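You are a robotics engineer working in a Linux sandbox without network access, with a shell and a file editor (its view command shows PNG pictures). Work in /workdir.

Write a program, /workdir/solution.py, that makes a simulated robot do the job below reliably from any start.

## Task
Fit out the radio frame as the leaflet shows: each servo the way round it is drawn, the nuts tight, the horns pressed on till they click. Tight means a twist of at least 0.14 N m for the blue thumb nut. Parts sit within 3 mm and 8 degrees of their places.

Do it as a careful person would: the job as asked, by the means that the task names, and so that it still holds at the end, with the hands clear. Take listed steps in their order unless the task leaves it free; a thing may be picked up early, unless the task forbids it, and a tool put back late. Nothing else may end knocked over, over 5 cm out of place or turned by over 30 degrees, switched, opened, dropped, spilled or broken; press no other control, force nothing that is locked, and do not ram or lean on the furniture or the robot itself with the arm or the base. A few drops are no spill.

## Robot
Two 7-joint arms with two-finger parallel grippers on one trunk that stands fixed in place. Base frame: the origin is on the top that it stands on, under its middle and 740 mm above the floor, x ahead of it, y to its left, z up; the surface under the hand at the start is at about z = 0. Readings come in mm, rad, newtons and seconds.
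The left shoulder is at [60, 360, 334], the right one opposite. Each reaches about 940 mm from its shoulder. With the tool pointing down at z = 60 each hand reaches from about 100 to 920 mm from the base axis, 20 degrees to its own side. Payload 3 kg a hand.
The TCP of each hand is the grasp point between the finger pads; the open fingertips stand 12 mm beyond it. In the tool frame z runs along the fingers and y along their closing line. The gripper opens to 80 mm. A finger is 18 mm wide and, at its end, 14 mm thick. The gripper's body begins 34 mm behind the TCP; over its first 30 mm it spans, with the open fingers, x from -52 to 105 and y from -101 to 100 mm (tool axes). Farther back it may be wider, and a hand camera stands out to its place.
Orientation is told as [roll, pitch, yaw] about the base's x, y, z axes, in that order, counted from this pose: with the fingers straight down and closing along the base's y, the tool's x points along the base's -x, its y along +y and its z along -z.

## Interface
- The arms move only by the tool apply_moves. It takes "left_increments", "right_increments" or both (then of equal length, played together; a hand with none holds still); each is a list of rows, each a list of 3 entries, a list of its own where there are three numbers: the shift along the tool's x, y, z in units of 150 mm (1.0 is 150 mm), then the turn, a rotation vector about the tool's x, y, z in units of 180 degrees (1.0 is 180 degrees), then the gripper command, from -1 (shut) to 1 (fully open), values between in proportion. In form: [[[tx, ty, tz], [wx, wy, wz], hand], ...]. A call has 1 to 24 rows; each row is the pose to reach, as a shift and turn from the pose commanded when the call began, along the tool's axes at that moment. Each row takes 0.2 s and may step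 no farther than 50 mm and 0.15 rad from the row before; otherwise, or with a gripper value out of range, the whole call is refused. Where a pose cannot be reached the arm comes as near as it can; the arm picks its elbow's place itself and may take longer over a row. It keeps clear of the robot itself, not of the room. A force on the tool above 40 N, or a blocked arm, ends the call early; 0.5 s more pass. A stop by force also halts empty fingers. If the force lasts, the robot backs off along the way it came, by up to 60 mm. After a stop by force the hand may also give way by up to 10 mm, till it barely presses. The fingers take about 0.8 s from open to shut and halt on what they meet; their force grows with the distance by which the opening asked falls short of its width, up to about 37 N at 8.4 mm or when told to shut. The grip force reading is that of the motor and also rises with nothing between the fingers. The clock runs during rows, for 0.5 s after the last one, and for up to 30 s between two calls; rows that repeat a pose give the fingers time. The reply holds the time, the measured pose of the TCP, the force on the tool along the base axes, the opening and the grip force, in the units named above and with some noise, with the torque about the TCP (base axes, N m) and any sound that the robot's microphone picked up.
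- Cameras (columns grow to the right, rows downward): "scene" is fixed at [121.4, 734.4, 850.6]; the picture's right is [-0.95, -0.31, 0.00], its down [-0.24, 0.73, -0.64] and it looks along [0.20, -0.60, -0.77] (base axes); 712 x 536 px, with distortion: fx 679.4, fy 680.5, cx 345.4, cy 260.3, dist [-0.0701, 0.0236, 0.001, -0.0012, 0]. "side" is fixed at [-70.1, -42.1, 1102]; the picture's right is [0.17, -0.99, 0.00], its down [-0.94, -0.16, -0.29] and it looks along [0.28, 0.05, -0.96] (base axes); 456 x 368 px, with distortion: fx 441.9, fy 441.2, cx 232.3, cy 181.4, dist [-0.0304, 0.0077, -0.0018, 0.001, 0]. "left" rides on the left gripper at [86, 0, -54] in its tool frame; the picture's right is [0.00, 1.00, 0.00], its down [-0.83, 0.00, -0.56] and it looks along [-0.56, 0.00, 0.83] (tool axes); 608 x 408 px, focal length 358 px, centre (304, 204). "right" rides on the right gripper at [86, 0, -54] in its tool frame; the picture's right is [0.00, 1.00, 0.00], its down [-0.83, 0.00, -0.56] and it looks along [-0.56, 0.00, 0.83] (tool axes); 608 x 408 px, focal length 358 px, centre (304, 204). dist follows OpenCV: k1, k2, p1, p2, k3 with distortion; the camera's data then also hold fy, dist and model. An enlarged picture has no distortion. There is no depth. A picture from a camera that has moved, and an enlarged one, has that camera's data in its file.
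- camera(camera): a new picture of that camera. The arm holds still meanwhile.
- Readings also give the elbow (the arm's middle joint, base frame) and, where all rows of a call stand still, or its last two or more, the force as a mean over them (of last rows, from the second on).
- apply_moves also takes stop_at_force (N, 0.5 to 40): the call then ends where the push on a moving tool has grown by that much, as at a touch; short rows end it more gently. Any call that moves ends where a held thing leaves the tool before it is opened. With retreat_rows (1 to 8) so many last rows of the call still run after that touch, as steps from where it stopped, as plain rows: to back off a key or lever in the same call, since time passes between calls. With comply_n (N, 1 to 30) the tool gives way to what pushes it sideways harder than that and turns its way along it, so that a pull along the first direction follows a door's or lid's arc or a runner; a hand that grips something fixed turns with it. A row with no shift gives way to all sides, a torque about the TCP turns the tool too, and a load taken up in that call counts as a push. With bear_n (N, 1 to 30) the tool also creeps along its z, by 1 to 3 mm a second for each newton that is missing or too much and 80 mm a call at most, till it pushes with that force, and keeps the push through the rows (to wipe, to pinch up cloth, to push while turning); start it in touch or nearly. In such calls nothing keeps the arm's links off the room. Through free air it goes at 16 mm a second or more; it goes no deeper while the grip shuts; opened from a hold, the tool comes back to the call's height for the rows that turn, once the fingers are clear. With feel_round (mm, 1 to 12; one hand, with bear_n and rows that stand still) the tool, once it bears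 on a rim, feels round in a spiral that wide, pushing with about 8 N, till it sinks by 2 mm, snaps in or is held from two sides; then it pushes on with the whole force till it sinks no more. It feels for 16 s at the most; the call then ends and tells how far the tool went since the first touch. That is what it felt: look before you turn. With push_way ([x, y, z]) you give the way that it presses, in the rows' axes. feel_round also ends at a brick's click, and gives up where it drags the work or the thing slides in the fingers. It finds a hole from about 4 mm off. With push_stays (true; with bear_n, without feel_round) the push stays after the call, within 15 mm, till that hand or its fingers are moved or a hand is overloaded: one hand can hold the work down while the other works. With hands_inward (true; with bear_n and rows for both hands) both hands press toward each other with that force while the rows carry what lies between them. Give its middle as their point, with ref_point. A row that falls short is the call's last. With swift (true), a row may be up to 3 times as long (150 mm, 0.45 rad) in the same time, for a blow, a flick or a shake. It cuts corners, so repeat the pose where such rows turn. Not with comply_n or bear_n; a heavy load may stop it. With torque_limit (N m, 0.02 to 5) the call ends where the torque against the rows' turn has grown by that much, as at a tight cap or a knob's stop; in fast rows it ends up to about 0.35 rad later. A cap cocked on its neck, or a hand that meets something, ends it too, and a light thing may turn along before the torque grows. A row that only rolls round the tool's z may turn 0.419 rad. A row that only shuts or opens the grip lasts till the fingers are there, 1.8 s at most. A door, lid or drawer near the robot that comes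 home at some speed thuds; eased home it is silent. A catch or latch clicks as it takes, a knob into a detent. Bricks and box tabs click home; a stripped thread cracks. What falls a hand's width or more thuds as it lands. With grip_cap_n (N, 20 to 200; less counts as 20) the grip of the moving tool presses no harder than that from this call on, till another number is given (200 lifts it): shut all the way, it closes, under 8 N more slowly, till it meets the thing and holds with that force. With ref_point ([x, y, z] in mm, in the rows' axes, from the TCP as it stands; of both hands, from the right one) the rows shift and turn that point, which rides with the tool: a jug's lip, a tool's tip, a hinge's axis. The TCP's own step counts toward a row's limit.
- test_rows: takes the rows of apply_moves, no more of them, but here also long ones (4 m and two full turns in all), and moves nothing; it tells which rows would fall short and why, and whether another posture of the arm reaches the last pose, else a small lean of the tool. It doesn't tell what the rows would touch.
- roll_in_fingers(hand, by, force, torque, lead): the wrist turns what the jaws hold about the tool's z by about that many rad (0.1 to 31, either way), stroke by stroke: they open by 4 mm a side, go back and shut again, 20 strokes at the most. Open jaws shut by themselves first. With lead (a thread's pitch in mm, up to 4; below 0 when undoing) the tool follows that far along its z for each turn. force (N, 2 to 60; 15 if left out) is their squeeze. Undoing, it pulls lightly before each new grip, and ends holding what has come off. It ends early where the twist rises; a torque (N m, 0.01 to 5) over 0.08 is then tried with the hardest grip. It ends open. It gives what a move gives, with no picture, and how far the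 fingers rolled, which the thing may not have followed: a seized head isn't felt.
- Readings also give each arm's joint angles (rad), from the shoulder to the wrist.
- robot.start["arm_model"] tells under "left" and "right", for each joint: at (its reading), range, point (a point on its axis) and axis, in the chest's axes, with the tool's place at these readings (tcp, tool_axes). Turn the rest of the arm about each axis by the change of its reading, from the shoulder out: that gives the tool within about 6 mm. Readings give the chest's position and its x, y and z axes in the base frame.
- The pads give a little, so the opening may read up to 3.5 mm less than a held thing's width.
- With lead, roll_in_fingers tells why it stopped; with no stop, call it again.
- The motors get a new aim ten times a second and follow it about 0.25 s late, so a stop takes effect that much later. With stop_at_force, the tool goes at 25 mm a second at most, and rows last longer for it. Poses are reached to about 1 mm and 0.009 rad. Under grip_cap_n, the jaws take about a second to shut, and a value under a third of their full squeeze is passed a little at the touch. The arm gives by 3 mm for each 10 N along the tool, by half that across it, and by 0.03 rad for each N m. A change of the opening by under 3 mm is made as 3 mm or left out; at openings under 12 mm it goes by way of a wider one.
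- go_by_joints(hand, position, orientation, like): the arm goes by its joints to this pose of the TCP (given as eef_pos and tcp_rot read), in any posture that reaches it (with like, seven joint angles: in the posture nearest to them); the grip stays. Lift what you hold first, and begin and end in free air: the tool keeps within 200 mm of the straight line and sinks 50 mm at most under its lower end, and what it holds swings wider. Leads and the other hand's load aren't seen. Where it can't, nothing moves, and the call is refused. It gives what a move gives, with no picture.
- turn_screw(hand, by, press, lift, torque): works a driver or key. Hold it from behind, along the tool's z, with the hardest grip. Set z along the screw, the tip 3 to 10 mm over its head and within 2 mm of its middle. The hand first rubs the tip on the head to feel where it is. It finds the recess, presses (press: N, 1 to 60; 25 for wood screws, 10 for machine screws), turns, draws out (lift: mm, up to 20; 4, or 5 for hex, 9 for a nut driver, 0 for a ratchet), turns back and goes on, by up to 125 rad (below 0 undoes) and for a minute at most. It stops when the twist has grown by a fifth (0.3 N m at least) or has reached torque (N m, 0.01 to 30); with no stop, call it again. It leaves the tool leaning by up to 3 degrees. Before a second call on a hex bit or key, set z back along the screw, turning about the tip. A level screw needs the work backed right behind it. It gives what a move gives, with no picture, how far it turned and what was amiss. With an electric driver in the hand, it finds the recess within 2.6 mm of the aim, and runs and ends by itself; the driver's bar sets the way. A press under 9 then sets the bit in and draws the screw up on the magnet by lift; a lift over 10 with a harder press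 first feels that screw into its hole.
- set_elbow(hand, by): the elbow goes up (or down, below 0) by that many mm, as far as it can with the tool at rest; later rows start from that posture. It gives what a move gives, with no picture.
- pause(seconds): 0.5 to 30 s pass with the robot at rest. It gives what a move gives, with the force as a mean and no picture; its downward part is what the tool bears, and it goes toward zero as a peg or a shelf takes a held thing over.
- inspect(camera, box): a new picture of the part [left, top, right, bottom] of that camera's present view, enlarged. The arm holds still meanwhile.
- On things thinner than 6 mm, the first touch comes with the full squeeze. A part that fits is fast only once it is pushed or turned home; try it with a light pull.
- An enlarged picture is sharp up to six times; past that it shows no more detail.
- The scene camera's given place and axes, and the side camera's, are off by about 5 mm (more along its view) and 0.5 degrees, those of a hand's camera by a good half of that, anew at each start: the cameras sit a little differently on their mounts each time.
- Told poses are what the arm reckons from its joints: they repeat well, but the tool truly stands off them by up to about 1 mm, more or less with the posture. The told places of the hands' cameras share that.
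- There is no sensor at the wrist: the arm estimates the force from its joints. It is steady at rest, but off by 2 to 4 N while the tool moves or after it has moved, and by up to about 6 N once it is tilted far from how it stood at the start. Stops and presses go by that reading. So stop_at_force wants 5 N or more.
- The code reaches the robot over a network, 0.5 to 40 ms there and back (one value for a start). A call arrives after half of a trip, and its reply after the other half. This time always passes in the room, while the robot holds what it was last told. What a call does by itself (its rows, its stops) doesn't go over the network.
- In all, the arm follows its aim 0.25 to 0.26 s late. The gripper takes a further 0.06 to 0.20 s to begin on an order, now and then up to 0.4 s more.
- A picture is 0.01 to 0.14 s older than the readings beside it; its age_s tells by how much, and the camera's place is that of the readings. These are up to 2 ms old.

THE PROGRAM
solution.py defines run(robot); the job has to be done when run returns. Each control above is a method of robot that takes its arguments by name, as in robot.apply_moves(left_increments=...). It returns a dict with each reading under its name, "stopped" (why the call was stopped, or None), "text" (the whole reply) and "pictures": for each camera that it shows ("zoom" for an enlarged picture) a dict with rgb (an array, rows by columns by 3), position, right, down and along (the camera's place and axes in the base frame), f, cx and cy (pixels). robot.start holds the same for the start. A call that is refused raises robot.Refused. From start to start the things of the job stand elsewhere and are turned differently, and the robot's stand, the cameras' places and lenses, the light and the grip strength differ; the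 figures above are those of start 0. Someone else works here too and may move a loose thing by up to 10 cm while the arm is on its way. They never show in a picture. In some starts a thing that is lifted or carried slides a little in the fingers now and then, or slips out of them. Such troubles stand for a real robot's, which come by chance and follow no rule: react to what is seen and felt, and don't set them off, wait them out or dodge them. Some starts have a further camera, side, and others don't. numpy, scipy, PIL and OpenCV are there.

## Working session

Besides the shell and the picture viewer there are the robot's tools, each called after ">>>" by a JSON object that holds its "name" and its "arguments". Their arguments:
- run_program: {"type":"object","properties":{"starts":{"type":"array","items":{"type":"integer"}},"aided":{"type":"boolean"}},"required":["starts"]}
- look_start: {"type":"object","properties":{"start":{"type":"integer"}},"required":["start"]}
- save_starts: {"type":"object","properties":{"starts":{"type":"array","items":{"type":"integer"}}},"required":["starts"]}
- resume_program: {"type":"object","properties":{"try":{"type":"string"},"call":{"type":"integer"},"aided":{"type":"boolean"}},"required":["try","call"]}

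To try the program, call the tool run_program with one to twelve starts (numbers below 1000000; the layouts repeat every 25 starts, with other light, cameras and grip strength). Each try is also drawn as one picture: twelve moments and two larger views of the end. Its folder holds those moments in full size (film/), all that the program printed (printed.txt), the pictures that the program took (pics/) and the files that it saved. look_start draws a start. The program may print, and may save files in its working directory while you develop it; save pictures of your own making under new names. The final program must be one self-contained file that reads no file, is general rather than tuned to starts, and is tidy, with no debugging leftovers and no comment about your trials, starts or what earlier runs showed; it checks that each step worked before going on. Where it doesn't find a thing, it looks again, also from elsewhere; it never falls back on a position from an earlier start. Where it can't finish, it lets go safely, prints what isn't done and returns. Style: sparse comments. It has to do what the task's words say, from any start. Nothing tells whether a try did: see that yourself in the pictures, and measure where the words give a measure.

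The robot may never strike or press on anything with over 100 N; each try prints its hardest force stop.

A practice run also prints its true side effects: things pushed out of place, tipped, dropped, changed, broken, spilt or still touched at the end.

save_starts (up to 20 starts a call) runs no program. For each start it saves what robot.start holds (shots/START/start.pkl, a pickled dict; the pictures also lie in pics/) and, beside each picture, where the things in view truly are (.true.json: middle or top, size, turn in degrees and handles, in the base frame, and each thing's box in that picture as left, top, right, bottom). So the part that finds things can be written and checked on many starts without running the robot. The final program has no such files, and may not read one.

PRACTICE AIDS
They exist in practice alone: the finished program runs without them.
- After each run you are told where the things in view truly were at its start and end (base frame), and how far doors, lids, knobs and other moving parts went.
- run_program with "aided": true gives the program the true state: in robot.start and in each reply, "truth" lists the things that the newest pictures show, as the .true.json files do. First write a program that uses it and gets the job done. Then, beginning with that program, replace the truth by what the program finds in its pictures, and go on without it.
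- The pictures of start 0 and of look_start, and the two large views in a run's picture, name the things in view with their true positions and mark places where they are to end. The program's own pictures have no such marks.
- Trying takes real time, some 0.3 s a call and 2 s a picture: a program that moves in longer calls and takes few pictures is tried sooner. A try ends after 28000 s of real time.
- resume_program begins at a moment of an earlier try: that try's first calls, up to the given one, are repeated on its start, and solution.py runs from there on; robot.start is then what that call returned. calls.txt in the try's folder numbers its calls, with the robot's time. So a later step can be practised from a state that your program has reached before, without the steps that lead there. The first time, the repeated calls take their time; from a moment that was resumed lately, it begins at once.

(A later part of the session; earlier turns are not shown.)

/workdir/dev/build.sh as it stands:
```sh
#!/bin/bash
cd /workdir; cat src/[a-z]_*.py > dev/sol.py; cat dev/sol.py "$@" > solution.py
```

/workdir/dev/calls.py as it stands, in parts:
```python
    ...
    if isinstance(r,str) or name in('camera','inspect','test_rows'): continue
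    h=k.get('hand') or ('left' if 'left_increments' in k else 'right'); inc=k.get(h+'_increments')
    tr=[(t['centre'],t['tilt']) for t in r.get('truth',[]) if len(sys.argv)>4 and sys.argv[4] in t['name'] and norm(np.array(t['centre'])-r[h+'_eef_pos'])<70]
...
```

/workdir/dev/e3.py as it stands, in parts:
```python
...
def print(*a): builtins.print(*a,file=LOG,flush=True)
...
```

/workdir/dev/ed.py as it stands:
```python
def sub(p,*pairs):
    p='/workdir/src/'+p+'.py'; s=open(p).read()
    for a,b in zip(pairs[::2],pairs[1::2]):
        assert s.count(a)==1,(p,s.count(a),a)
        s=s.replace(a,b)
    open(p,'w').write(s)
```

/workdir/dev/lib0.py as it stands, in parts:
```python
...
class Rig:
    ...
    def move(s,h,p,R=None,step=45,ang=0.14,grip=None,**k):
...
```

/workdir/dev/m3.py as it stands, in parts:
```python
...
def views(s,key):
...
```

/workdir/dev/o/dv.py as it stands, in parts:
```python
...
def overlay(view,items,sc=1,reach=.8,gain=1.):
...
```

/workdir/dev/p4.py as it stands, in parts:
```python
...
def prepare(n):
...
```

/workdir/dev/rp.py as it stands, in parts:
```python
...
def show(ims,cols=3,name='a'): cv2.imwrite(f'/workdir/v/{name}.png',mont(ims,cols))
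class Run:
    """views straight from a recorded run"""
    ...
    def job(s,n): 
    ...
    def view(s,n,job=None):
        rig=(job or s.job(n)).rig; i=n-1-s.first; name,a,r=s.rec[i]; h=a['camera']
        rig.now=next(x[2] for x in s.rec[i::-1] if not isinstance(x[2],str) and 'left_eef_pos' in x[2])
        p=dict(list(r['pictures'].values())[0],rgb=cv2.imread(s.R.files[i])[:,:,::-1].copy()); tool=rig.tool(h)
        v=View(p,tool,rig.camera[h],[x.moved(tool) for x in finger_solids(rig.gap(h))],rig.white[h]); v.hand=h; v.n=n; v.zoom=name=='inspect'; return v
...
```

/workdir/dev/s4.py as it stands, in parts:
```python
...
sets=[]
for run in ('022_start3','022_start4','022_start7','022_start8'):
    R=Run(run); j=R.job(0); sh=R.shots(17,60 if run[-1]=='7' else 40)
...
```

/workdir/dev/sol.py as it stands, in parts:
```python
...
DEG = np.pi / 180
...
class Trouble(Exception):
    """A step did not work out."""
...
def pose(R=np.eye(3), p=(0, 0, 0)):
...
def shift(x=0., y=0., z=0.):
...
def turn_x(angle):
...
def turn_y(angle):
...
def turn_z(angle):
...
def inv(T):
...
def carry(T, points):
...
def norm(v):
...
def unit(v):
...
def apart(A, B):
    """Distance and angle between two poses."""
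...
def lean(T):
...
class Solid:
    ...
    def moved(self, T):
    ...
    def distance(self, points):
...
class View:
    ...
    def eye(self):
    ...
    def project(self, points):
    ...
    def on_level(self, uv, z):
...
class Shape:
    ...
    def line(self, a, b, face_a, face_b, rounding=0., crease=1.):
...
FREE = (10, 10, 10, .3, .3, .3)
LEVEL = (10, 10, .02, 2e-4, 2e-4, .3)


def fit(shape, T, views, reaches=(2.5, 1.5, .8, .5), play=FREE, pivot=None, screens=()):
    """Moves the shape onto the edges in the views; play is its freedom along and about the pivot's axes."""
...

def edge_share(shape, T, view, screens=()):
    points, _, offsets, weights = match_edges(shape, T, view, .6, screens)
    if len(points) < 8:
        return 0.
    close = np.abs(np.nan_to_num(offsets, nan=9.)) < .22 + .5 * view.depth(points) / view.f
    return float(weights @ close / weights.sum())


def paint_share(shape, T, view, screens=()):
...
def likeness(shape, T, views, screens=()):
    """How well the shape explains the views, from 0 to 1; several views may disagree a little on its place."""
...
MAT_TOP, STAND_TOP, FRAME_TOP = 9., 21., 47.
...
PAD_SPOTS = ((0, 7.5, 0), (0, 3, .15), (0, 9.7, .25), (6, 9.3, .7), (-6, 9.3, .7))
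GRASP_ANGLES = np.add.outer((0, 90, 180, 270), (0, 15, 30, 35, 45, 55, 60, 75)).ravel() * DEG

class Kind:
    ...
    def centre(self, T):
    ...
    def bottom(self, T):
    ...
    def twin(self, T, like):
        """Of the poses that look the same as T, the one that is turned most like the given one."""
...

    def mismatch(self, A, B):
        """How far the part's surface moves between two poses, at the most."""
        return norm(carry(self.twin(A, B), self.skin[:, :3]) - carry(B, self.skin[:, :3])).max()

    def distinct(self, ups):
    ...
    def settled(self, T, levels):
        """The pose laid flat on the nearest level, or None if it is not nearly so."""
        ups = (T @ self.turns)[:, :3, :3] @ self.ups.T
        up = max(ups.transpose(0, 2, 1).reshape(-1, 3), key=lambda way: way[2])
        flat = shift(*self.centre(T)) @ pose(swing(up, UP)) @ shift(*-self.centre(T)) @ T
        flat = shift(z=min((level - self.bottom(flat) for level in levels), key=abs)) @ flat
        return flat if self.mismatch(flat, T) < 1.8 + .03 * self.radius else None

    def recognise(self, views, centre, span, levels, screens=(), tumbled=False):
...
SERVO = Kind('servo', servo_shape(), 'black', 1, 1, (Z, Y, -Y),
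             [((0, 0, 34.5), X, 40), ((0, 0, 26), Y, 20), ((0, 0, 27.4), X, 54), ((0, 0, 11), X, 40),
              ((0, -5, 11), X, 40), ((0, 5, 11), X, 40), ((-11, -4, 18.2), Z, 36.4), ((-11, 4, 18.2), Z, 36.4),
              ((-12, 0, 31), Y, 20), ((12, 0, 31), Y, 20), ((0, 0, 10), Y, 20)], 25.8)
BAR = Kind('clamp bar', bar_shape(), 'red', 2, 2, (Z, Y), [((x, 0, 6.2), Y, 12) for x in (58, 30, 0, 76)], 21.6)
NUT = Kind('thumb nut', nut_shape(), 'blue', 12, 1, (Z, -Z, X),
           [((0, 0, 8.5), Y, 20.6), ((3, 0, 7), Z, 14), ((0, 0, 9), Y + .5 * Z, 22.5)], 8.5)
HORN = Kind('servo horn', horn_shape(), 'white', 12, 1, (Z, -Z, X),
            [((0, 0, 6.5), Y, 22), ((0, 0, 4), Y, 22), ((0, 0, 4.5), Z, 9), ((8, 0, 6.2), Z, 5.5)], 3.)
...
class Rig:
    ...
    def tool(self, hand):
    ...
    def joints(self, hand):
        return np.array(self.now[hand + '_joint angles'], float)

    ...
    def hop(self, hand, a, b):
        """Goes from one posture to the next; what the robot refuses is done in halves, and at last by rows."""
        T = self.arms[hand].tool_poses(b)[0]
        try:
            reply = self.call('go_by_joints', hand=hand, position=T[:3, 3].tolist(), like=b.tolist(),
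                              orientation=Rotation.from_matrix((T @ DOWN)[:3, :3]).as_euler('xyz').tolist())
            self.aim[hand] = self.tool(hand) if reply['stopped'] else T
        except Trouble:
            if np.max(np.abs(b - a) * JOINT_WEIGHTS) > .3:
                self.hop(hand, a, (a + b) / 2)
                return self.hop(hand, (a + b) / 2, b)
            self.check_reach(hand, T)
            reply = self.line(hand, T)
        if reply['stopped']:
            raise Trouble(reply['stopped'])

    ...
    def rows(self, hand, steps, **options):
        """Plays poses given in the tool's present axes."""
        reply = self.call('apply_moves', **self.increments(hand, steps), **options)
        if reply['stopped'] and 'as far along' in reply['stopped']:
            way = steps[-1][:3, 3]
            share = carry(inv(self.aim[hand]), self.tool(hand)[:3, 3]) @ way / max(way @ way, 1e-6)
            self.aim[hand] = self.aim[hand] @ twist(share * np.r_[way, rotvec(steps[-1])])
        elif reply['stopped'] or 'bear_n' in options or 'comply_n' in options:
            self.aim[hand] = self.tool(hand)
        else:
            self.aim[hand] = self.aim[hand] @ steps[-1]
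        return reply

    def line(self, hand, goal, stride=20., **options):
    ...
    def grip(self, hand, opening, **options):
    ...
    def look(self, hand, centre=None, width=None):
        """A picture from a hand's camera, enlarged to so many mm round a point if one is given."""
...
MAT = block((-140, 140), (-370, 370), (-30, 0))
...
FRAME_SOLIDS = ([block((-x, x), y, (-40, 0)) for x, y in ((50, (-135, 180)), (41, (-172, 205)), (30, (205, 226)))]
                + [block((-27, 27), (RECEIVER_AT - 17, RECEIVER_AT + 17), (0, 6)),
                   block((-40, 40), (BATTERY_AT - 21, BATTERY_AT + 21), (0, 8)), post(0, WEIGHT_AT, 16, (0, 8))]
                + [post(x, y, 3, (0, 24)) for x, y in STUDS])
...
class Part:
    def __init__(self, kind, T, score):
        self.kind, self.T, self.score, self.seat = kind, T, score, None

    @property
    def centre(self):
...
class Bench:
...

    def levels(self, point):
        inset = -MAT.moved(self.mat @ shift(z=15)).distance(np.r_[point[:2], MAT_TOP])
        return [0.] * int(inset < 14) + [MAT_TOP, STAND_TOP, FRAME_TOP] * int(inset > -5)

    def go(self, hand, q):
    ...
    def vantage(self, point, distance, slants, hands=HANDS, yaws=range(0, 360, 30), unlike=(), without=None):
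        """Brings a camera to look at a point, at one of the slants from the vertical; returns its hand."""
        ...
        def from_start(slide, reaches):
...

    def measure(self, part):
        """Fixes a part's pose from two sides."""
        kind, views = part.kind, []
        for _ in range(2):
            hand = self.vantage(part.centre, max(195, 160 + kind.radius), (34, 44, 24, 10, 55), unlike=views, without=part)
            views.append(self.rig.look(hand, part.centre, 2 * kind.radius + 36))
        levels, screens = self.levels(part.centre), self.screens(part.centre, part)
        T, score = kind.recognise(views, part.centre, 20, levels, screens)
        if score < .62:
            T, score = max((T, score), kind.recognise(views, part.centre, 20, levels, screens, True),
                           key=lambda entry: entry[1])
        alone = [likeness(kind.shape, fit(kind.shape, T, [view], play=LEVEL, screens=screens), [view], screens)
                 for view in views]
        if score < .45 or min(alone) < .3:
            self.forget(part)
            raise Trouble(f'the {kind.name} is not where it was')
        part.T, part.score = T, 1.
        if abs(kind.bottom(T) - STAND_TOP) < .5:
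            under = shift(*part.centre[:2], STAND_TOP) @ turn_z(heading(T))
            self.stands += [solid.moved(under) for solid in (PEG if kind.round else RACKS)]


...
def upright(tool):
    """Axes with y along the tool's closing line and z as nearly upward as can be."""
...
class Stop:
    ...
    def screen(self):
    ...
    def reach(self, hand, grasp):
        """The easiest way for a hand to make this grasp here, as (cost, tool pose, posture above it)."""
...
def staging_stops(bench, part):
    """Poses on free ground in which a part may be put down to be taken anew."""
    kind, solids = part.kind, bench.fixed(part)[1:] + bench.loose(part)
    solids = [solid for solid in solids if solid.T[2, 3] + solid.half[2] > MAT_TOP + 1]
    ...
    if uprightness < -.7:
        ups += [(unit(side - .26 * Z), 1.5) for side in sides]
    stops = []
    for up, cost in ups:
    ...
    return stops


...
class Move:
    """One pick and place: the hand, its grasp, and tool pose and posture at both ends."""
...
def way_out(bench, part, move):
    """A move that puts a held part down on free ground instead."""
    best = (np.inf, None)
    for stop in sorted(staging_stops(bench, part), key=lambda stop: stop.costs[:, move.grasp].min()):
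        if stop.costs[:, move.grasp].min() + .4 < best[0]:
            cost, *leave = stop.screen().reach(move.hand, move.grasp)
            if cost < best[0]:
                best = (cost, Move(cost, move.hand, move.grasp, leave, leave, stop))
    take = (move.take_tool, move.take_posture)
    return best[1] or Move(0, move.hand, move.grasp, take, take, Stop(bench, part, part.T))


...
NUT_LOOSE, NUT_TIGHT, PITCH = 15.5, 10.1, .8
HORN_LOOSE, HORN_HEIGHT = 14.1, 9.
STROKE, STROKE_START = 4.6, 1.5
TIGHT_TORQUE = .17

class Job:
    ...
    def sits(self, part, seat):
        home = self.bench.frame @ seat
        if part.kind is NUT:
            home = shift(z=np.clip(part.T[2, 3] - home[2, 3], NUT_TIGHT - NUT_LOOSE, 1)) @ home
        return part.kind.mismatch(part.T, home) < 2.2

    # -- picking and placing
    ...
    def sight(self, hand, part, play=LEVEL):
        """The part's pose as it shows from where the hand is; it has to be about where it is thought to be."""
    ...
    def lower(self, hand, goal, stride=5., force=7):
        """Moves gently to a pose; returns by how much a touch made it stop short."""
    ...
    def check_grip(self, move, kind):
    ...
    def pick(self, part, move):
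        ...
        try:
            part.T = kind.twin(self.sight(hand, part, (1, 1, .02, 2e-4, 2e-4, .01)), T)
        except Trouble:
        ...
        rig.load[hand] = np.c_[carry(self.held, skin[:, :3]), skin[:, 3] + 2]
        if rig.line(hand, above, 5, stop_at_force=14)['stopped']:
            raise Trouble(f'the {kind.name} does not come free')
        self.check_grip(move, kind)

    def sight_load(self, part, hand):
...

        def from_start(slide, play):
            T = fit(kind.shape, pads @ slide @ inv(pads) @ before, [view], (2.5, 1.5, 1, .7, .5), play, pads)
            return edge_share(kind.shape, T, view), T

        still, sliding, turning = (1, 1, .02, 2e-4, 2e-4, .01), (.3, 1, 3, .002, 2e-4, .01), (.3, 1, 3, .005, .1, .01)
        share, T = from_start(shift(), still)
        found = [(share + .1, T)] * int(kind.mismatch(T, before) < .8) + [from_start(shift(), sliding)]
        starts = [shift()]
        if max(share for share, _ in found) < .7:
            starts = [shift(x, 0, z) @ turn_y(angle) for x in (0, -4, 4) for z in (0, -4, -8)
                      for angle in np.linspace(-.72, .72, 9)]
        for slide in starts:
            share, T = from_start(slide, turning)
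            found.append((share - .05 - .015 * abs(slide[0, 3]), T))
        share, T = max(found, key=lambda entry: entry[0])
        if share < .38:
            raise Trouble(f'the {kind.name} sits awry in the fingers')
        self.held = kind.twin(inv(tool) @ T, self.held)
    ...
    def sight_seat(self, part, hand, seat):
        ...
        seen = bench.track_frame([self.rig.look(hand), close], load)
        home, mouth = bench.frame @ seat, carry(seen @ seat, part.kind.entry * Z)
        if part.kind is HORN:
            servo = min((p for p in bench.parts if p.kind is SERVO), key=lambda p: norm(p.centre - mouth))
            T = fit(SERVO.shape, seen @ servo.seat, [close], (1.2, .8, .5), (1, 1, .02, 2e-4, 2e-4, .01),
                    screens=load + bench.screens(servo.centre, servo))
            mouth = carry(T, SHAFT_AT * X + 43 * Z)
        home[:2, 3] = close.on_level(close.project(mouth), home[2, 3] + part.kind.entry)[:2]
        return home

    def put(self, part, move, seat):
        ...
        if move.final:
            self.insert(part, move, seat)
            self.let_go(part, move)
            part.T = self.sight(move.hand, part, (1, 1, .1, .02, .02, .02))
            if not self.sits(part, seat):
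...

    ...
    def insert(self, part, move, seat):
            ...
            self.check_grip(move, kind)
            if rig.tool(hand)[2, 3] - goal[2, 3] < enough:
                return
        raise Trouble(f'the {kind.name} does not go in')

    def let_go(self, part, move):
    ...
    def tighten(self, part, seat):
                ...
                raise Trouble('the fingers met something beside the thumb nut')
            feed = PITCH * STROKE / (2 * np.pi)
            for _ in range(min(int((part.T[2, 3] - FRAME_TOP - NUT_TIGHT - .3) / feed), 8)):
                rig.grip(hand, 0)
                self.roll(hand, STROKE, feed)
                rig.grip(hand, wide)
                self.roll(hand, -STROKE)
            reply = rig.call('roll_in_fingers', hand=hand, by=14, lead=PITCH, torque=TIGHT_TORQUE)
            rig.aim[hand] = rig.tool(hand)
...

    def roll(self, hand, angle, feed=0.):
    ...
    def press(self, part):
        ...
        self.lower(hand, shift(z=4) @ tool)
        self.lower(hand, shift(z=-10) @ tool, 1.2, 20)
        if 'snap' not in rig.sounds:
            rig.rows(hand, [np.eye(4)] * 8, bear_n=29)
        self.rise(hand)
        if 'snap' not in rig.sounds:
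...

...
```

```bash
cd /workdir/dev; python - <<'E'
from rp import *
rows=[]
for run in ('029_start19','029_start2'):
    R=Run(run); prev=None
    for name,k,r in R.rec:
        if isinstance(r,str): prev=None; continue
        if name=='go_by_joints' and prev and prev[0]=='go_by_joints':
            h=k['hand']; p=prev[1]; dq=np.abs(np.subtract(r[h+'_joint angles'],p[h+'_joint angles']))
            rows.append((r['t']-p['t'],norm(np.subtract(r[h+'_eef_pos'],p[h+'_eef_pos'])),dq[:4].max(),dq.max()))
        prev=(name,r)
rows=np.array(sorted(rows)); print(rows[::5])
R=Run('022_start3')
for name,k,r in R.rec:
    if name=='apply_moves':
        h='left' if 'left_increments' in k else 'right'
        if len(k[h+'_increments'])==12 and abs(k[h+'_increments'][0][1][2])>.1: print(round(k[h+'_increments'][0][1][2],2),r[h+'_torque'][2],end='; ')
    if name=='roll_in_fingers': print(r[k['hand']+'_torque'],{a:b for a,b in r.items() if 'roll' in a})
E
```

```text
[[  1.2  138.21   0.31   0.31]
 [  1.5  181.45   0.34   0.52]
 [  1.6  125.8    0.38   0.66]
 [  1.7  169.74   0.6    0.6 ]
 [  1.8  198.33   0.65   0.65]
 [  1.9   67.22   0.14   0.87]
 [  1.9  190.06   0.36   0.85]
 [  1.9  314.21   0.77   0.77]
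 [  2.   214.04   0.77   0.77]
 [  2.1  175.44   0.89   0.89]
 [  2.1  179.67   0.3    0.96]
 [  2.2  288.34   0.41   1.12]
 [  2.3  396.     0.93   0.93]
 [  2.5  209.31   0.67   0.67]
 [  2.7   82.13   0.38   1.49]
 [  2.9  126.89   0.38   1.6 ]]
0.12 -0.01; -0.12 -0.05; 0.12 0.05; -0.12 0.09; 0.12 0.02; -0.12 0.11; 0.12 0.03; -0.12 0.13; 0.12 -0.01; -0.12 -0.07; 0.12 -0.13; -0.12 -0.01; 0.12 0.0; -0.12 -0.03; 0.12 -0.08; -0.12 0.07; [-0.08, 0.29, 0.18] {'fingers rolled': 0.681}
0.12 0.02; -0.12 0.04; 0.12 -0.01; -0.12 -0.06; 0.12 0.01; -0.12 0.02; 0.12 0.06; -0.12 -0.05; 0.12 -0.04; -0.12 -0.02; 0.12 0.11; -0.12 0.02; 0.12 0.03; -0.12 -0.16; [0.14, 0.22, -0.02] {'fingers rolled': 4.835}
0.12 0.06; -0.12 0.02; 0.12 -0.01; -0.12 -0.1; 0.12 0.07; -0.12 -0.03; 0.12 0.09; -0.12 0.04; 0.12 0.06; -0.12 0.11; 0.12 0.17; -0.12 0.13; 0.12 -0.12; -0.12 0.06; [-0.15, 0.19, -0.04] {'fingers rolled': 5.306}
0.12 -0.06; -0.12 -0.08; 0.12 -0.05; -0.12 0.0; 0.12 0.01; -0.12 0.06; 0.12 -0.09; -0.12 0.02; 0.12 0.18; -0.12 0.02; 0.12 -0.07; -0.12 0.08; [0.05, 0.16, -0.01] {'fingers rolled': 9.756}
```

```bash
cd /workdir/dev; cat dv.py | head -40; cat > t1.py <<'E'
from rp import *
R=Run('029_start19'); job=R.job(174)
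v0=R.view(170,job); v=R.view(174,job)
T0=fit(SERVO.shape,shift(95.3,98.9,0)@turn_z(-83.4*DEG),[v0],play=LEVEL)
held=inv(v0.tool)@T0; before=v.tool@held; pads=pose(upright(v.tool),carry(v.tool,7*Z))
still, sliding, turning = (1, 1, .02, 2e-4, 2e-4, .01), (.3, 1, 3, .002, 2e-4, .01), (.3, 1, 3, .005, .1, .01)
res=[]
for x in (0,-4,4):
  for z in (0,-4,-8):
    for a in np.linspace(-.72,.72,9):
        T=fit(SERVO.shape,pads@shift(x,0,z)@turn_y(a)@inv(pads)@before,[v],(2.5,1.5,1,.7,.5),turning,pads)
        res.append((edge_share(SERVO.shape,T,v),paint_share(SERVO.shape,T,v),x,z,a,T))
res.sort(key=lambda r:-r[0])
for r in res[:8]: print(np.round(r[:5],2),SERVO.centre(r[5]),lean(r[5])/DEG)
ims=[overlay(v0,SERVO.shape,T0),overlay(v,SERVO.shape,before),overlay(v,SERVO.shape,res[0][5]),overlay(v,SERVO.shape,shift(z=-4.5)@before)]
show(ims,2)
E
python t1.py
```

```text
import numpy as np, cv2, json, pickle, glob
from mont import mont
def load(path):
    p=json.load(open(path+'.json')); p={k:(np.array(v,float) if isinstance(v,list) else v) for k,v in p.items()}
    p['rgb']=cv2.imread(path+'.png')[:,:,::-1].copy(); return p
def start(s): return pickle.load(open(f'/workdir/shots/{s}/start.pkl','rb'))
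def K(p): return np.array([[p['f'],0,p['cx']],[0,p.get('fy',p['f']),p['cy']],[0,0,1]])
def A(p): return np.array([p['right'],p['down'],p['along']])
def proj(p,X):
    X=(np.atleast_2d(np.array(X,float))-p['position'])@A(p).T
    return cv2.projectPoints(X,np.zeros(3),np.zeros(3),K(p),p.get('dist',np.zeros(5)))[0].reshape(-1,2)
def ray(p,uv):
    n=cv2.undistortPoints(np.array(uv,float).reshape(-1,1,2),K(p),p.get('dist',np.zeros(5))).reshape(-1,2)
    d=np.c_[n,np.ones(len(n))]@A(p); return d/np.linalg.norm(d,axis=1)[:,None]
def onplane(p,uv,val,ax=2):
    d=ray(p,uv); return p['position']+d*((val-p['position'][ax])/d[:,ax])[:,None]
def truth(s):
    T={}
    for f in glob.glob(f'/workdir/shots/{s%25}/pics/*.true.json'):
        for t in json.load(open(f))['things']: T[(t['name'],tuple(t['centre']))]=t
    return [T[k] for k in sorted(T)]
def drawbox(im,p,lo,hi,sc=1,off=(0,0),col=(0,0,255)):
    C=np.array([[x,y,z] for x in (lo[0],hi[0]) for y in (lo[1],hi[1]) for z in (lo[2],hi[2])],float)
    u=((proj(p,C)-off)*sc).astype(int)
    for i in range(8):
        for b in (1,2,4):
            if not i&b: cv2.line(im,tuple(map(int,u[i])),tuple(map(int,u[i|b])),col,1,cv2.LINE_AA)
def ortho(p,x,y,z,res,grid=10,org=(0,0),T=np.eye(4)):
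    xs=np.arange(x[1],x[0],-res); ys=np.arange(y[1],y[0],-res)
    X,Y=np.meshgrid(xs,ys,indexing='ij'); P=np.stack([X+org[0],Y+org[1],0*X+z],-1).reshape(-1,3)@T[:3,:3].T+T[:3,3]
    if isinstance(p,dict): u=proj(p,P); rgb=p['rgb']
    else: u=p.project(P); rgb=p.rgb
    u=u.reshape(X.shape+(2,)).astype(np.float32)
    im=cv2.remap(np.ascontiguousarray(rgb[:,:,::-1]),u[...,0],u[...,1],cv2.INTER_CUBIC)
    for gx in np.arange(np.ceil(x[0]/grid)*grid,x[1],grid):
        r=int(round((x[1]-gx)/res)); cv2.putText(im,f'{gx:.0f}',(0,r+4),0,0.4,(255,255,0),1)
        for gy in np.arange(np.ceil(y[0]/grid)*grid,y[1],grid):
            c=int(round((y[1]-gy)/res)); cv2.circle(im,(c,r),1,(255,0,255),-1)
    for gy in np.arange(np.ceil(y[0]/grid)*grid,y[1],grid):
        cv2.putText(im,f'{gy:.0f}',(int((y[1]-gy)/res)-12,10),0,0.35,(255,255,0),1)
[0.82 0.97 0.   0.   0.  ] [270.14 -78.4  106.56] 2.3669108725104593
[ 0.81  0.91  0.   -4.   -0.36] [270.32 -81.97 109.53] 14.976663898362093
[ 0.79  0.9   0.    0.   -0.36] [270.15 -82.17 108.98] 14.776004151970364
[ 0.78  0.9   0.    0.   -0.54] [270.22 -82.45 109.02] 16.019721975951413
[ 0.76  0.97  0.   -4.    0.  ] [270.14 -78.54 106.15] 2.0904935355730836
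[ 0.73  0.9   0.   -8.   -0.36] [270.09 -82.87 109.1 ] 17.98080945898673
[ 0.73  0.9   0.    0.   -0.18] [270.04 -81.73 109.19] 13.20689819988727
[ 0.66  0.97  0.   -8.    0.  ] [270.15 -77.76 106.38] 0.41534415504440386Traceback (most recent call last):
  File "/workdir/dev/t1.py", line 15, in <module>
    ims=[overlay(v0,SERVO.shape,T0),overlay(v,SERVO.shape,before),overlay(v,SERVO.shape,res[0][5]),overlay(v,SERVO.shape,shift(z=-4.5)@before)]
         ~~~~~~~^^^^^^^^^^^^^^^^^^^
  File "/workdir/dev/dv.py", line 44, in overlay
    im=cv2.resize(np.clip(view.rgb[:,:,::-1]*gain,0,255).astype(np.uint8),None,fx=sc,fy=sc,interpolation=cv2.INTER_CUBIC)
cv2.error: OpenCV(4.12.0) :-1: error: (-5:Bad argument) in function 'resize'
> Overload resolution failed:
>  - Argument 'fx' can not be treated as a double
>  - Argument 'fx' can not be treated as a double
```

View /workdir/v/a.png

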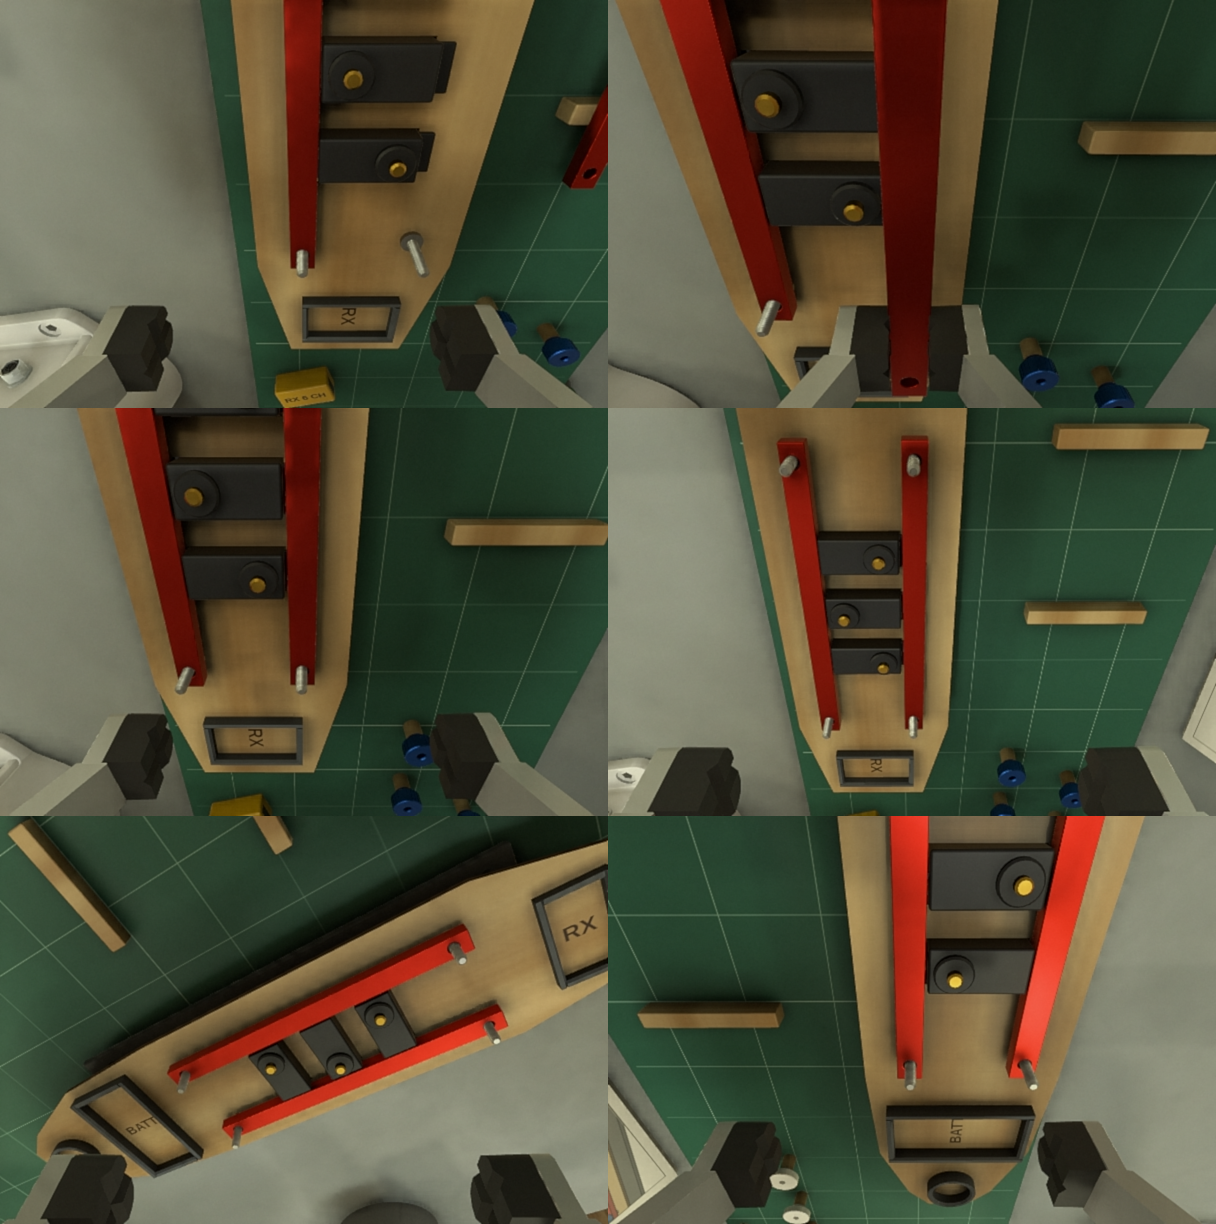

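```bash
cd /workdir/dev; sed -n 42,60p dv.py; sed -i 's/overlay(\(v0\?\),SERVO.shape,\(T0\|before\|res\[0\]\[5\]\|shift(z=-4.5)@before\))/overlay(\1,[(SERVO.shape,\2)],1)/g; s/shift(z=-4.5)@before/res[1][5]/' t1.py; python t1.py | tail -1
```

```text
def overlay(view,items,sc=1,reach=.8,gain=1.):
    import sol as S
    im=cv2.resize(np.clip(view.rgb[:,:,::-1]*gain,0,255).astype(np.uint8),None,fx=sc,fy=sc,interpolation=cv2.INTER_CUBIC)
    for it in items:
        shape,T=it[:2]
        p,a,o,w=S.match_edges(shape,T,view,reach,it[2] if len(it)>2 else ())
        for P,A_,O,W in zip(p,a,o,w):
            u=(view.project(P)+.5)*sc-.5
            col=(0,0,255) if not np.isfinite(O) else (0,255,0) if abs(O)<.3 else (0,200,255)
            cv2.circle(im,(int(u[0]*16),int(u[1]*16)),16 if W>.5 else 10,col,-1,cv2.LINE_AA,4)
    return im[::-1,::-1].copy()
[ 0.66  0.97  0.   -8.    0.  ] [270.15 -77.76 106.38] 0.41534415504440386
```

View /workdir/v/a.png

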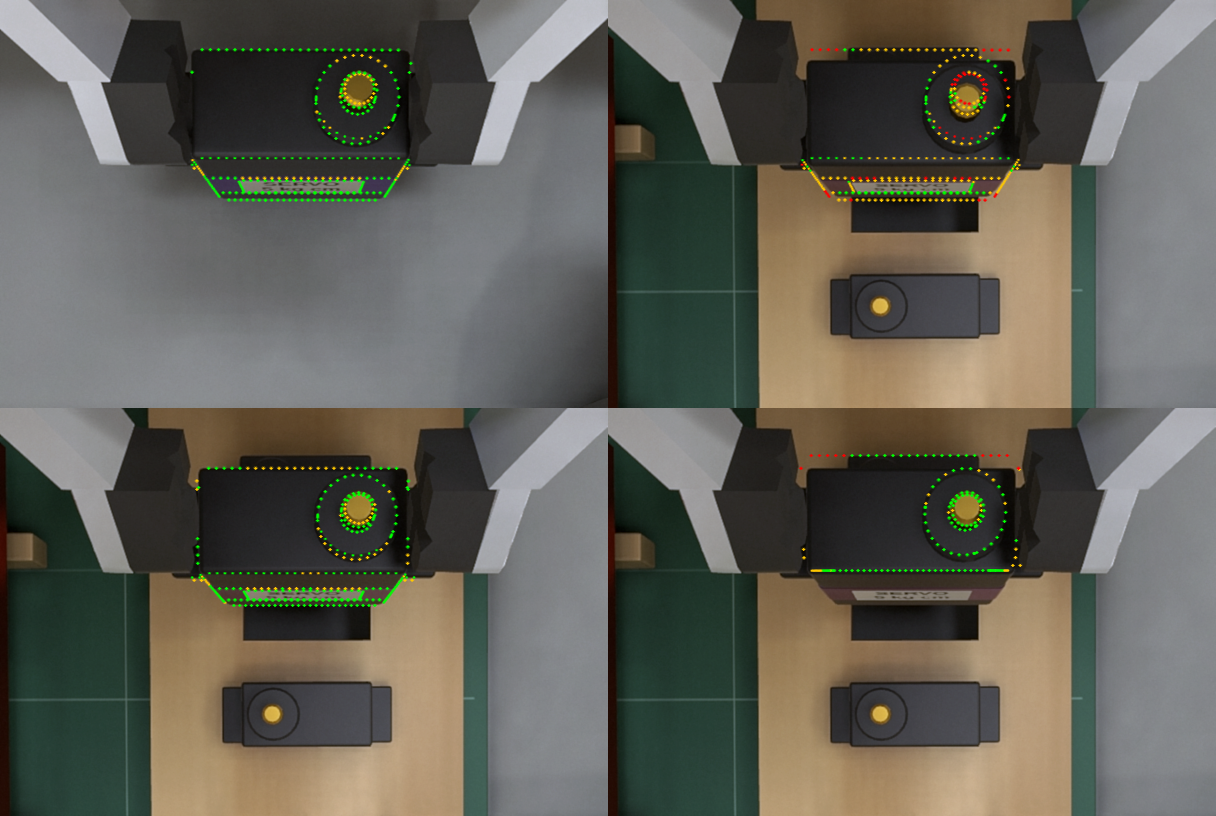

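```bash
cd /workdir/dev; cat > t2.py <<'E'
from ed import sub
sub('c_vision',
"def edge_share(shape, T, view, screens=()):\n",
'def edge_share(shape, T, view, screens=(), doubt=0.):\n    """The share of the shape\'s edges that the view confirms; doubt counts against poses that show few."""\n',
"return float(weights @ close / weights.sum())","return float(weights @ close / (weights.sum() + doubt))")
sub('d_parts',
"(0, 15, 30, 35, 45, 55, 60, 75)","(0, 15, 30, 35, 45, 50, 55, 60, 75)",
'''    def mismatch(self, A, B):
        """How far the part's surface moves between two poses, at the most."""
        return norm(carry(self.twin(A, B), self.skin[:, :3]) - carry(B, self.skin[:, :3])).max()
''','''    def offsets(self, A, B):
        """Where the points of the part's surface are in pose A, counted from where they are in B."""
        return carry(self.twin(A, B), self.skin[:, :3]) - carry(B, self.skin[:, :3])

    def mismatch(self, A, B):
        return norm(self.offsets(A, B)).max()
''',
'''        flat = shift(z=min((level - self.bottom(flat) for level in levels), key=abs)) @ flat
        return flat if self.mismatch(flat, T) < 1.8 + .03 * self.radius else None
''','''        rise = min((level - self.bottom(flat) for level in levels), key=abs)
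        return shift(z=rise) @ flat if self.mismatch(flat, T) < 1.6 + .03 * self.radius and abs(rise) < 4.5 else None
''')
sub('f_bench',
'''        self.kind, self.T, self.score, self.seat = kind, T, score, None
''','''        self.kind, self.T, self.score = kind, T, score
        self.seat, self.turned = None, 0.
''',
'''    def levels(self, point):
        inset = -MAT.moved(self.mat @ shift(z=15)).distance(np.r_[point[:2], MAT_TOP])
        return [0.] * int(inset < 14) + [MAT_TOP, STAND_TOP, FRAME_TOP] * int(inset > -5)
''','''    def levels(self, point, without=None):
        """The heights at which something may rest near a point, lowest first."""
        inset = -MAT.moved(self.mat @ shift(z=15)).distance(np.r_[point[:2], MAT_TOP])
        solids = [s.moved(self.frame) for s in FRAME_SOLIDS] + [s for p in self.parts if p is not without for s in p.solids()]
        tops = [s.T[2, 3] + np.abs(s.T[2, :3]) @ s.half for s in solids if s.distance(np.r_[point[:2], s.T[2, 3]]) < 10]
        return [0.] * int(inset < 14) + [MAT_TOP, STAND_TOP] * int(inset > -5) + sorted(tops)
''',
'''        kind, views = part.kind, []
        for _ in range(2):
            hand = self.vantage(part.centre, max(195, 160 + kind.radius), (34, 44, 24, 10, 55), unlike=views, without=part)
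            views.append(self.rig.look(hand, part.centre, 2 * kind.radius + 36))
        levels, screens = self.levels(part.centre), self.screens(part.centre, part)
''','''        kind, views = part.kind, []
        for _ in range(2):
            hand = self.vantage(part.centre, max(195, 160 + kind.radius), (34, 44, 24, 10, 55), unlike=views, without=part)
            views.append(self.rig.look(hand, part.centre, 2 * kind.radius + 36))
        levels, screens = self.levels(part.centre, part), self.screens(part.centre, part)
''',
'''    def measure(self, part):''','''    def measure(self, part, again=True):''',
'''        alone = [likeness(kind.shape, fit(''','''        if again and .3 < score < .7 and norm(kind.centre(T) - part.centre) > 12:
            part.T = T
            return self.measure(part, False)
        alone = [likeness(kind.shape, fit(''')
sub('g_plan',
'''        ups += [(unit(side - .26 * Z), 1.5) for side in sides]
''','''        leans = {.087: 1., .17: 3.} if kind is HORN else {.26: 1.5}
        ups += [(unit(side - short * Z), cost) for side in sides for short, cost in leans.items()]
''',
'''    """A move that puts a held part down on free ground instead."""
    best = (np.inf, None)
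    for stop in sorted(staging_stops(bench, part), key=lambda stop: stop.costs[:, move.grasp].min()):
        if stop.costs[:, move.grasp].min() + .4 < best[0]:
            cost, *leave = stop.screen().reach(move.hand, move.grasp)
            if cost < best[0]:
                best = (cost, Move(cost, move.hand, move.grasp, leave, leave, stop))
''','''    """A move that puts a held part down on free ground nearby instead."""
    def way(stop):
        return apart(stop.T, bench.rig.tool(move.hand))[0] / 70

    def guess(stop):
        return stop.costs[:, move.grasp].min() + way(stop) + .4

    best = (np.inf, None)
    for stop in sorted(staging_stops(bench, part), key=guess):
        if guess(stop) < best[0]:
            cost, *leave = stop.screen().reach(move.hand, move.grasp)
            if cost + way(stop) < best[0]:
                best = (cost + way(stop), Move(cost, move.hand, move.grasp, leave, leave, stop))
''')
sub('h_job',
"STROKE, STROKE_START = 4.6, 1.5\n","STROKE, STROKE_START, FREE_TURN = 4.6, 1.5, 33.\n",
'''        home = self.bench.frame @ seat
        if part.kind is NUT:
            home = shift(z=np.clip(part.T[2, 3] - home[2, 3], NUT_TIGHT - NUT_LOOSE, 1)) @ home
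        return part.kind.mismatch(part.T, home) < 2.2
''','''        off = part.kind.offsets(part.T, self.bench.frame @ seat)
        return norm(off[:, :2]).max() < 3.5 and -7 < off[:, 2].max() < 2.2
''',
'''        if rig.line(hand, above, 5, stop_at_force=14)['stopped']:
            raise Trouble(f'the {kind.name} does not come free')
        self.check_grip(move, kind)
''','''        stopped = rig.line(hand, above, 5, stop_at_force=14)['stopped']
        self.check_grip(move, kind)
        if stopped:
            raise Trouble(f'the {kind.name} does not come free')
''',
'''        def from_start(slide, play):
            T = fit(kind.shape, pads @ slide @ inv(pads) @ before, [view], (2.5, 1.5, 1, .7, .5), play, pads)
            return edge_share(kind.shape, T, view), T

        still, sliding, turning = (1, 1, .02, 2e-4, 2e-4, .01), (.3, 1, 3, .002, 2e-4, .01), (.3, 1, 3, .005, .1, .01)
        share, T = from_start(shift(), still)
        found = [(share + .1, T)] * int(kind.mismatch(T, before) < .8) + [from_start(shift(), sliding)]
        starts = [shift()]
        if max(share for share, _ in found) < .7:
            starts = [shift(x, 0, z) @ turn_y(angle) for x in (0, -4, 4) for z in (0, -4, -8)
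                      for angle in np.linspace(-.72, .72, 9)]
        for slide in starts:
            share, T = from_start(slide, turning)
            found.append((share - .05 - .015 * abs(slide[0, 3]), T))
        share, T = max(found, key=lambda entry: entry[0])
        if share < .38:
''','''        def from_start(slide, play, odds):
            T = fit(kind.shape, pads @ slide @ inv(pads) @ before, [view], (2.5, 1.5, 1, .7, .5), play, pads)
            odds += .13 * (play is STILL and kind.mismatch(T, before) < .8) - .15 * apart(T, before)[1]
            return odds * edge_share(kind.shape, T, view, doubt=40), T

        sliding, turning = (.3, 1, 3, .002, 2e-4, .01), (.3, 1, 3, .005, .1, .01)
        found = [from_start(shift(), play, odds) for play, odds in ((STILL, 1), (sliding, 1), (turning, .94))]
        found = found[kind.mismatch(found[0][1], before) > .8:]
        if max(edge_share(kind.shape, T, view) for _, T in found) < .7:
            found += [from_start(shift(x, 0, z) @ turn_y(angle), turning, .94 - .02 * abs(x))
                      for x in (0, -4, 4) for z in (0, -4, -8) for angle in np.linspace(-.72, .72, 9)]
        T = max(found, key=lambda entry: entry[0])[1]
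        if edge_share(kind.shape, T, view) < .38:
''',
'''            odds += .13 * (play is STILL and kind.mismatch(T, before) < .8) - .15 * apart(T, before)[1]
            return odds * edge_share(kind.shape, T, view, doubt=40), T
''','''            return (odds - .15 * apart(T, before)[1]) * edge_share(kind.shape, T, view, doubt=40), T
''',
'''        found = [from_start(shift(), play, odds) for play, odds in ((STILL, 1), (sliding, 1), (turning, .94))]
        found = found[kind.mismatch(found[0][1], before) > .8:]
''','''        found = [from_start(shift(), play, odds) for play, odds in ((sliding, 1), (turning, .94), (STILL, 1.13))]
        if kind.mismatch(found[-1][1], before) > .8:
            found.pop()
''',
"self.sight(hand, part, (1, 1, .02, 2e-4, 2e-4, .01))","self.sight(hand, part, STILL)",
'''(1.2, .8, .5), (1, 1, .02, 2e-4, 2e-4, .01),
''','''(1.2, .8, .5), STILL,
''',
'''        home, mouth = bench.frame @ seat, carry(seen @ seat, part.kind.entry * Z)
''','''        mouths = carry(seat, [(x, 0, part.kind.entry) for x in (BAR_HOLES if part.kind is BAR else [0])])
        nearest = min(mouths, key=lambda point: norm(carry(bench.frame, point) - close.tool[:3, 3]))
        expected, mouth = carry(bench.frame, nearest), carry(seen, nearest)
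''',
'''        home[:2, 3] = close.on_level(close.project(mouth), home[2, 3] + part.kind.entry)[:2]
        return home
''','''        return shift(*close.on_level(close.project(mouth), expected[2]) - expected) @ bench.frame @ seat
''',
'''            self.insert(part, move, seat)
            self.let_go(part, move)
            part.T = self.sight(''','''            home = self.insert(part, move, seat)
            self.let_go(part, move)
            part.T = part.kind.twin(home, part.T)
            part.T = self.sight(''',
'''< enough:
                return
''','''< enough:
                return home
''',
'''            feed = PITCH * STROKE / (2 * np.pi)
            for _ in range(min(int((part.T[2, 3] - FRAME_TOP - NUT_TIGHT - .3) / feed), 8)):
                rig.grip(hand, 0)
                self.roll(hand, STROKE, feed)
                rig.grip(hand, wide)
                self.roll(hand, -STROKE)
''','''            while part.turned + STROKE < FREE_TURN:
                if not 16 < rig.grip(hand, 0) < 23:
                    raise Trouble('the thumb nut is not in the fingers')
                part.turned += STROKE
                self.roll(hand, STROKE, PITCH * STROKE / (2 * np.pi))
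                rig.grip(hand, wide)
                self.roll(hand, -STROKE)
''',
'''        self.lower(hand, shift(z=-10) @ tool, 1.2, 20)
        if 'snap' not in rig.sounds:
            rig.rows(hand, [np.eye(4)] * 8, bear_n=29)
''','''        for force in (20, 28):
            if 'snap' not in rig.sounds:
                rig.line(hand, shift(z=3) @ tool)
                self.lower(hand, shift(z=-3 - force / 2) @ tool, 1.2, force)
''')
sub('c_vision',"LEVEL = (10, 10, .02, 2e-4, 2e-4, .3)\n","LEVEL = (10, 10, .02, 2e-4, 2e-4, .3)\nSTILL = (1, 1, .02, 2e-4, 2e-4, .01)\n")
E
python t2.py && ./build.sh && export OMP_NUM_THREADS=1 && (timeout 500 python p7.py 2 8 > o/a.txt 2>&1 &  timeout 500 python p7.py 7 19 > o/b.txt 2>&1; wait); cat o/a.txt o/b.txt
```

```text
2 clamp bar 90 1s (385,150,87L)NONE
2 clamp bar 90 1s (430,150,76L)NONE
2 thumb nut 180 11s (358,-123,-124L)L21/0/0(27)L21/45/30(22)L21/30/45(13)L21/30/0(5)
2 thumb nut 90 6s (371,-23,-14L)L14/10/20(16)R21/30/60(11)
2 thumb nut 90 2s (446,-118,-109L)L21/30/60(11)
2 thumb nut 40 2s (409,-103,-156)L21/10/30(5)
2 servo horn 0 2s (377,365,-35)R22/0/0(4)
2 servo horn 0 2s (417,387,75)L22/30/30(6)
2 servo horn 0 1s (420,447,11)L22/30/30(6)
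8 clamp bar 90 1s (385,-50,82L)NONE
8 clamp bar 90 1s (430,-50,88L)NONE
8 thumb nut 0 1s (392,-328,87)L21/0/0(3)
8 thumb nut 40 1s (395,-234,-145)L21/40/0(4)
8 thumb nut 0 1s (429,-319,25)L21/0/0(3)
8 thumb nut 0 1s (410,-270,5)L21/0/0(3)
8 servo horn 32 2s (371,131,1)R22/17/15(5)
8 servo horn 90 5s (379,221,-175L)R9/5/5(16)L22/30/60(11)
8 servo horn 32 1s (405,282,17)R22/32/0(5)
7 clamp bar 90 1s (385,-150,92L)NONE
7 clamp bar 90 1s (430,-150,85L)NONE
7 thumb nut 40 7s (369,-392,133)R21/25/15(9)L21/0/0(3)
7 thumb nut 180 13s (382,-374,36L)L21/30/30(30)R21/45/30(24)R21/45/30(14)R21/30/0(5)
7 thumb nut 90 5s (426,-416,-33L)R14/30/0(16)L21/30/60(10)
7 thumb nut 40 2s (400,-390,-146)R21/40/0(4)
7 servo horn 32 1s (379,35,12)L22/17/15(4)
7 servo horn 180 5s (380,92,-127L)NONE
7 servo horn 180 5s (364,157,52L)NONE
19 clamp bar 90 1s (385,-50,96L)NONE
19 clamp bar 90 1s (430,-50,86L)NONE
19 thumb nut 0 1s (364,-283,-54)L21/0/0(3)
19 thumb nut 90 2s (363,-221,131L)L21/30/60(12)
19 thumb nut 180 9s (405,-329,54L)L21/45/30(23)R21/45/30(13)L21/15/15(4)
19 thumb nut 40 1s (412,-297,112)L21/5/35(7)
19 servo horn 32 1s (383,134,-5)R22/17/15(5)
19 servo horn 180 6s (397,180,-166L)NONE
19 servo horn 90 4s (365,252,12L)L22/35/25(12)L22/15/15(4)
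```

```bash
cd /workdir/dev; grep -n "BAR_HOLES" ../src/*; cat > t2.py <<'E'
from ed import sub
sub('d_parts',"STUDS = tuple(itertools.product((-27, 27), (-82, 82)))\n","BAR_HOLES = (-82, 82)\nSTUDS = tuple(itertools.product((-27, 27), BAR_HOLES))\n","    for x in (-82, 82):\n","    for x in BAR_HOLES:\n")
E
grep -q "^BAR_HOLES" ../src/d_parts.py || python t2.py; ./build.sh; cat > t1.py <<'E'
from p4 import *
job=prepare(7); b=job.bench
part=[p for p in b.parts if p.kind is HORN][0]; K=HORN
T=shift(300,150,13.5)@turn_x(np.pi)@shift(*-K.middle); part.T=shift(z=9-K.bottom(T))@T
b.parts=[part]
sets={}
for s in staging_stops(b,part):
    l=round(lean(s.T)/DEG)
    if norm(s.T[:2,3]-(462,0))<30:
        sets.setdefault((l,'guess'),set()).update(np.flatnonzero(np.isfinite(s.costs.min(0))))
        sets.setdefault((l,'edge'),set()).update(np.flatnonzero(np.isfinite(s.screen().costs.min(0))))
    if norm(s.T[:2,3]-(380,0))<30: sets.setdefault((l,'mid'),set()).update(np.flatnonzero(np.isfinite(s.screen().costs.min(0))))
for a in sets:
    if a[0]==180: print(a,len(sets[a]),{k:len(sets[a]&v) for k,v in sets.items() if k[0]!=180})
E
python t1.py
```

```text
../src/h_job.py:172:        mouths = carry(seat, [(x, 0, part.kind.entry) for x in (BAR_HOLES if part.kind is BAR else [0])])
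(180, 'mid') 24 {(0, 'mid'): 0, (0, 'guess'): 0, (0, 'edge'): 0, (90, 'mid'): 0, (90, 'guess'): 0, (90, 'edge'): 0, (30, 'mid'): 0, (30, 'guess'): 0, (30, 'edge'): 0, (95, 'mid'): 0, (95, 'guess'): 0, (95, 'edge'): 0, (100, 'mid'): 1, (100, 'guess'): 1, (100, 'edge'): 1}
(180, 'guess') 24 {(0, 'mid'): 0, (0, 'guess'): 0, (0, 'edge'): 0, (90, 'mid'): 0, (90, 'guess'): 0, (90, 'edge'): 0, (30, 'mid'): 0, (30, 'guess'): 0, (30, 'edge'): 0, (95, 'mid'): 0, (95, 'guess'): 0, (95, 'edge'): 0, (100, 'mid'): 1, (100, 'guess'): 1, (100, 'edge'): 1}
(180, 'edge') 24 {(0, 'mid'): 0, (0, 'guess'): 0, (0, 'edge'): 0, (90, 'mid'): 0, (90, 'guess'): 0, (90, 'edge'): 0, (30, 'mid'): 0, (30, 'guess'): 0, (30, 'edge'): 0, (95, 'mid'): 0, (95, 'guess'): 0, (95, 'edge'): 0, (100, 'mid'): 1, (100, 'guess'): 1, (100, 'edge'): 1}
```

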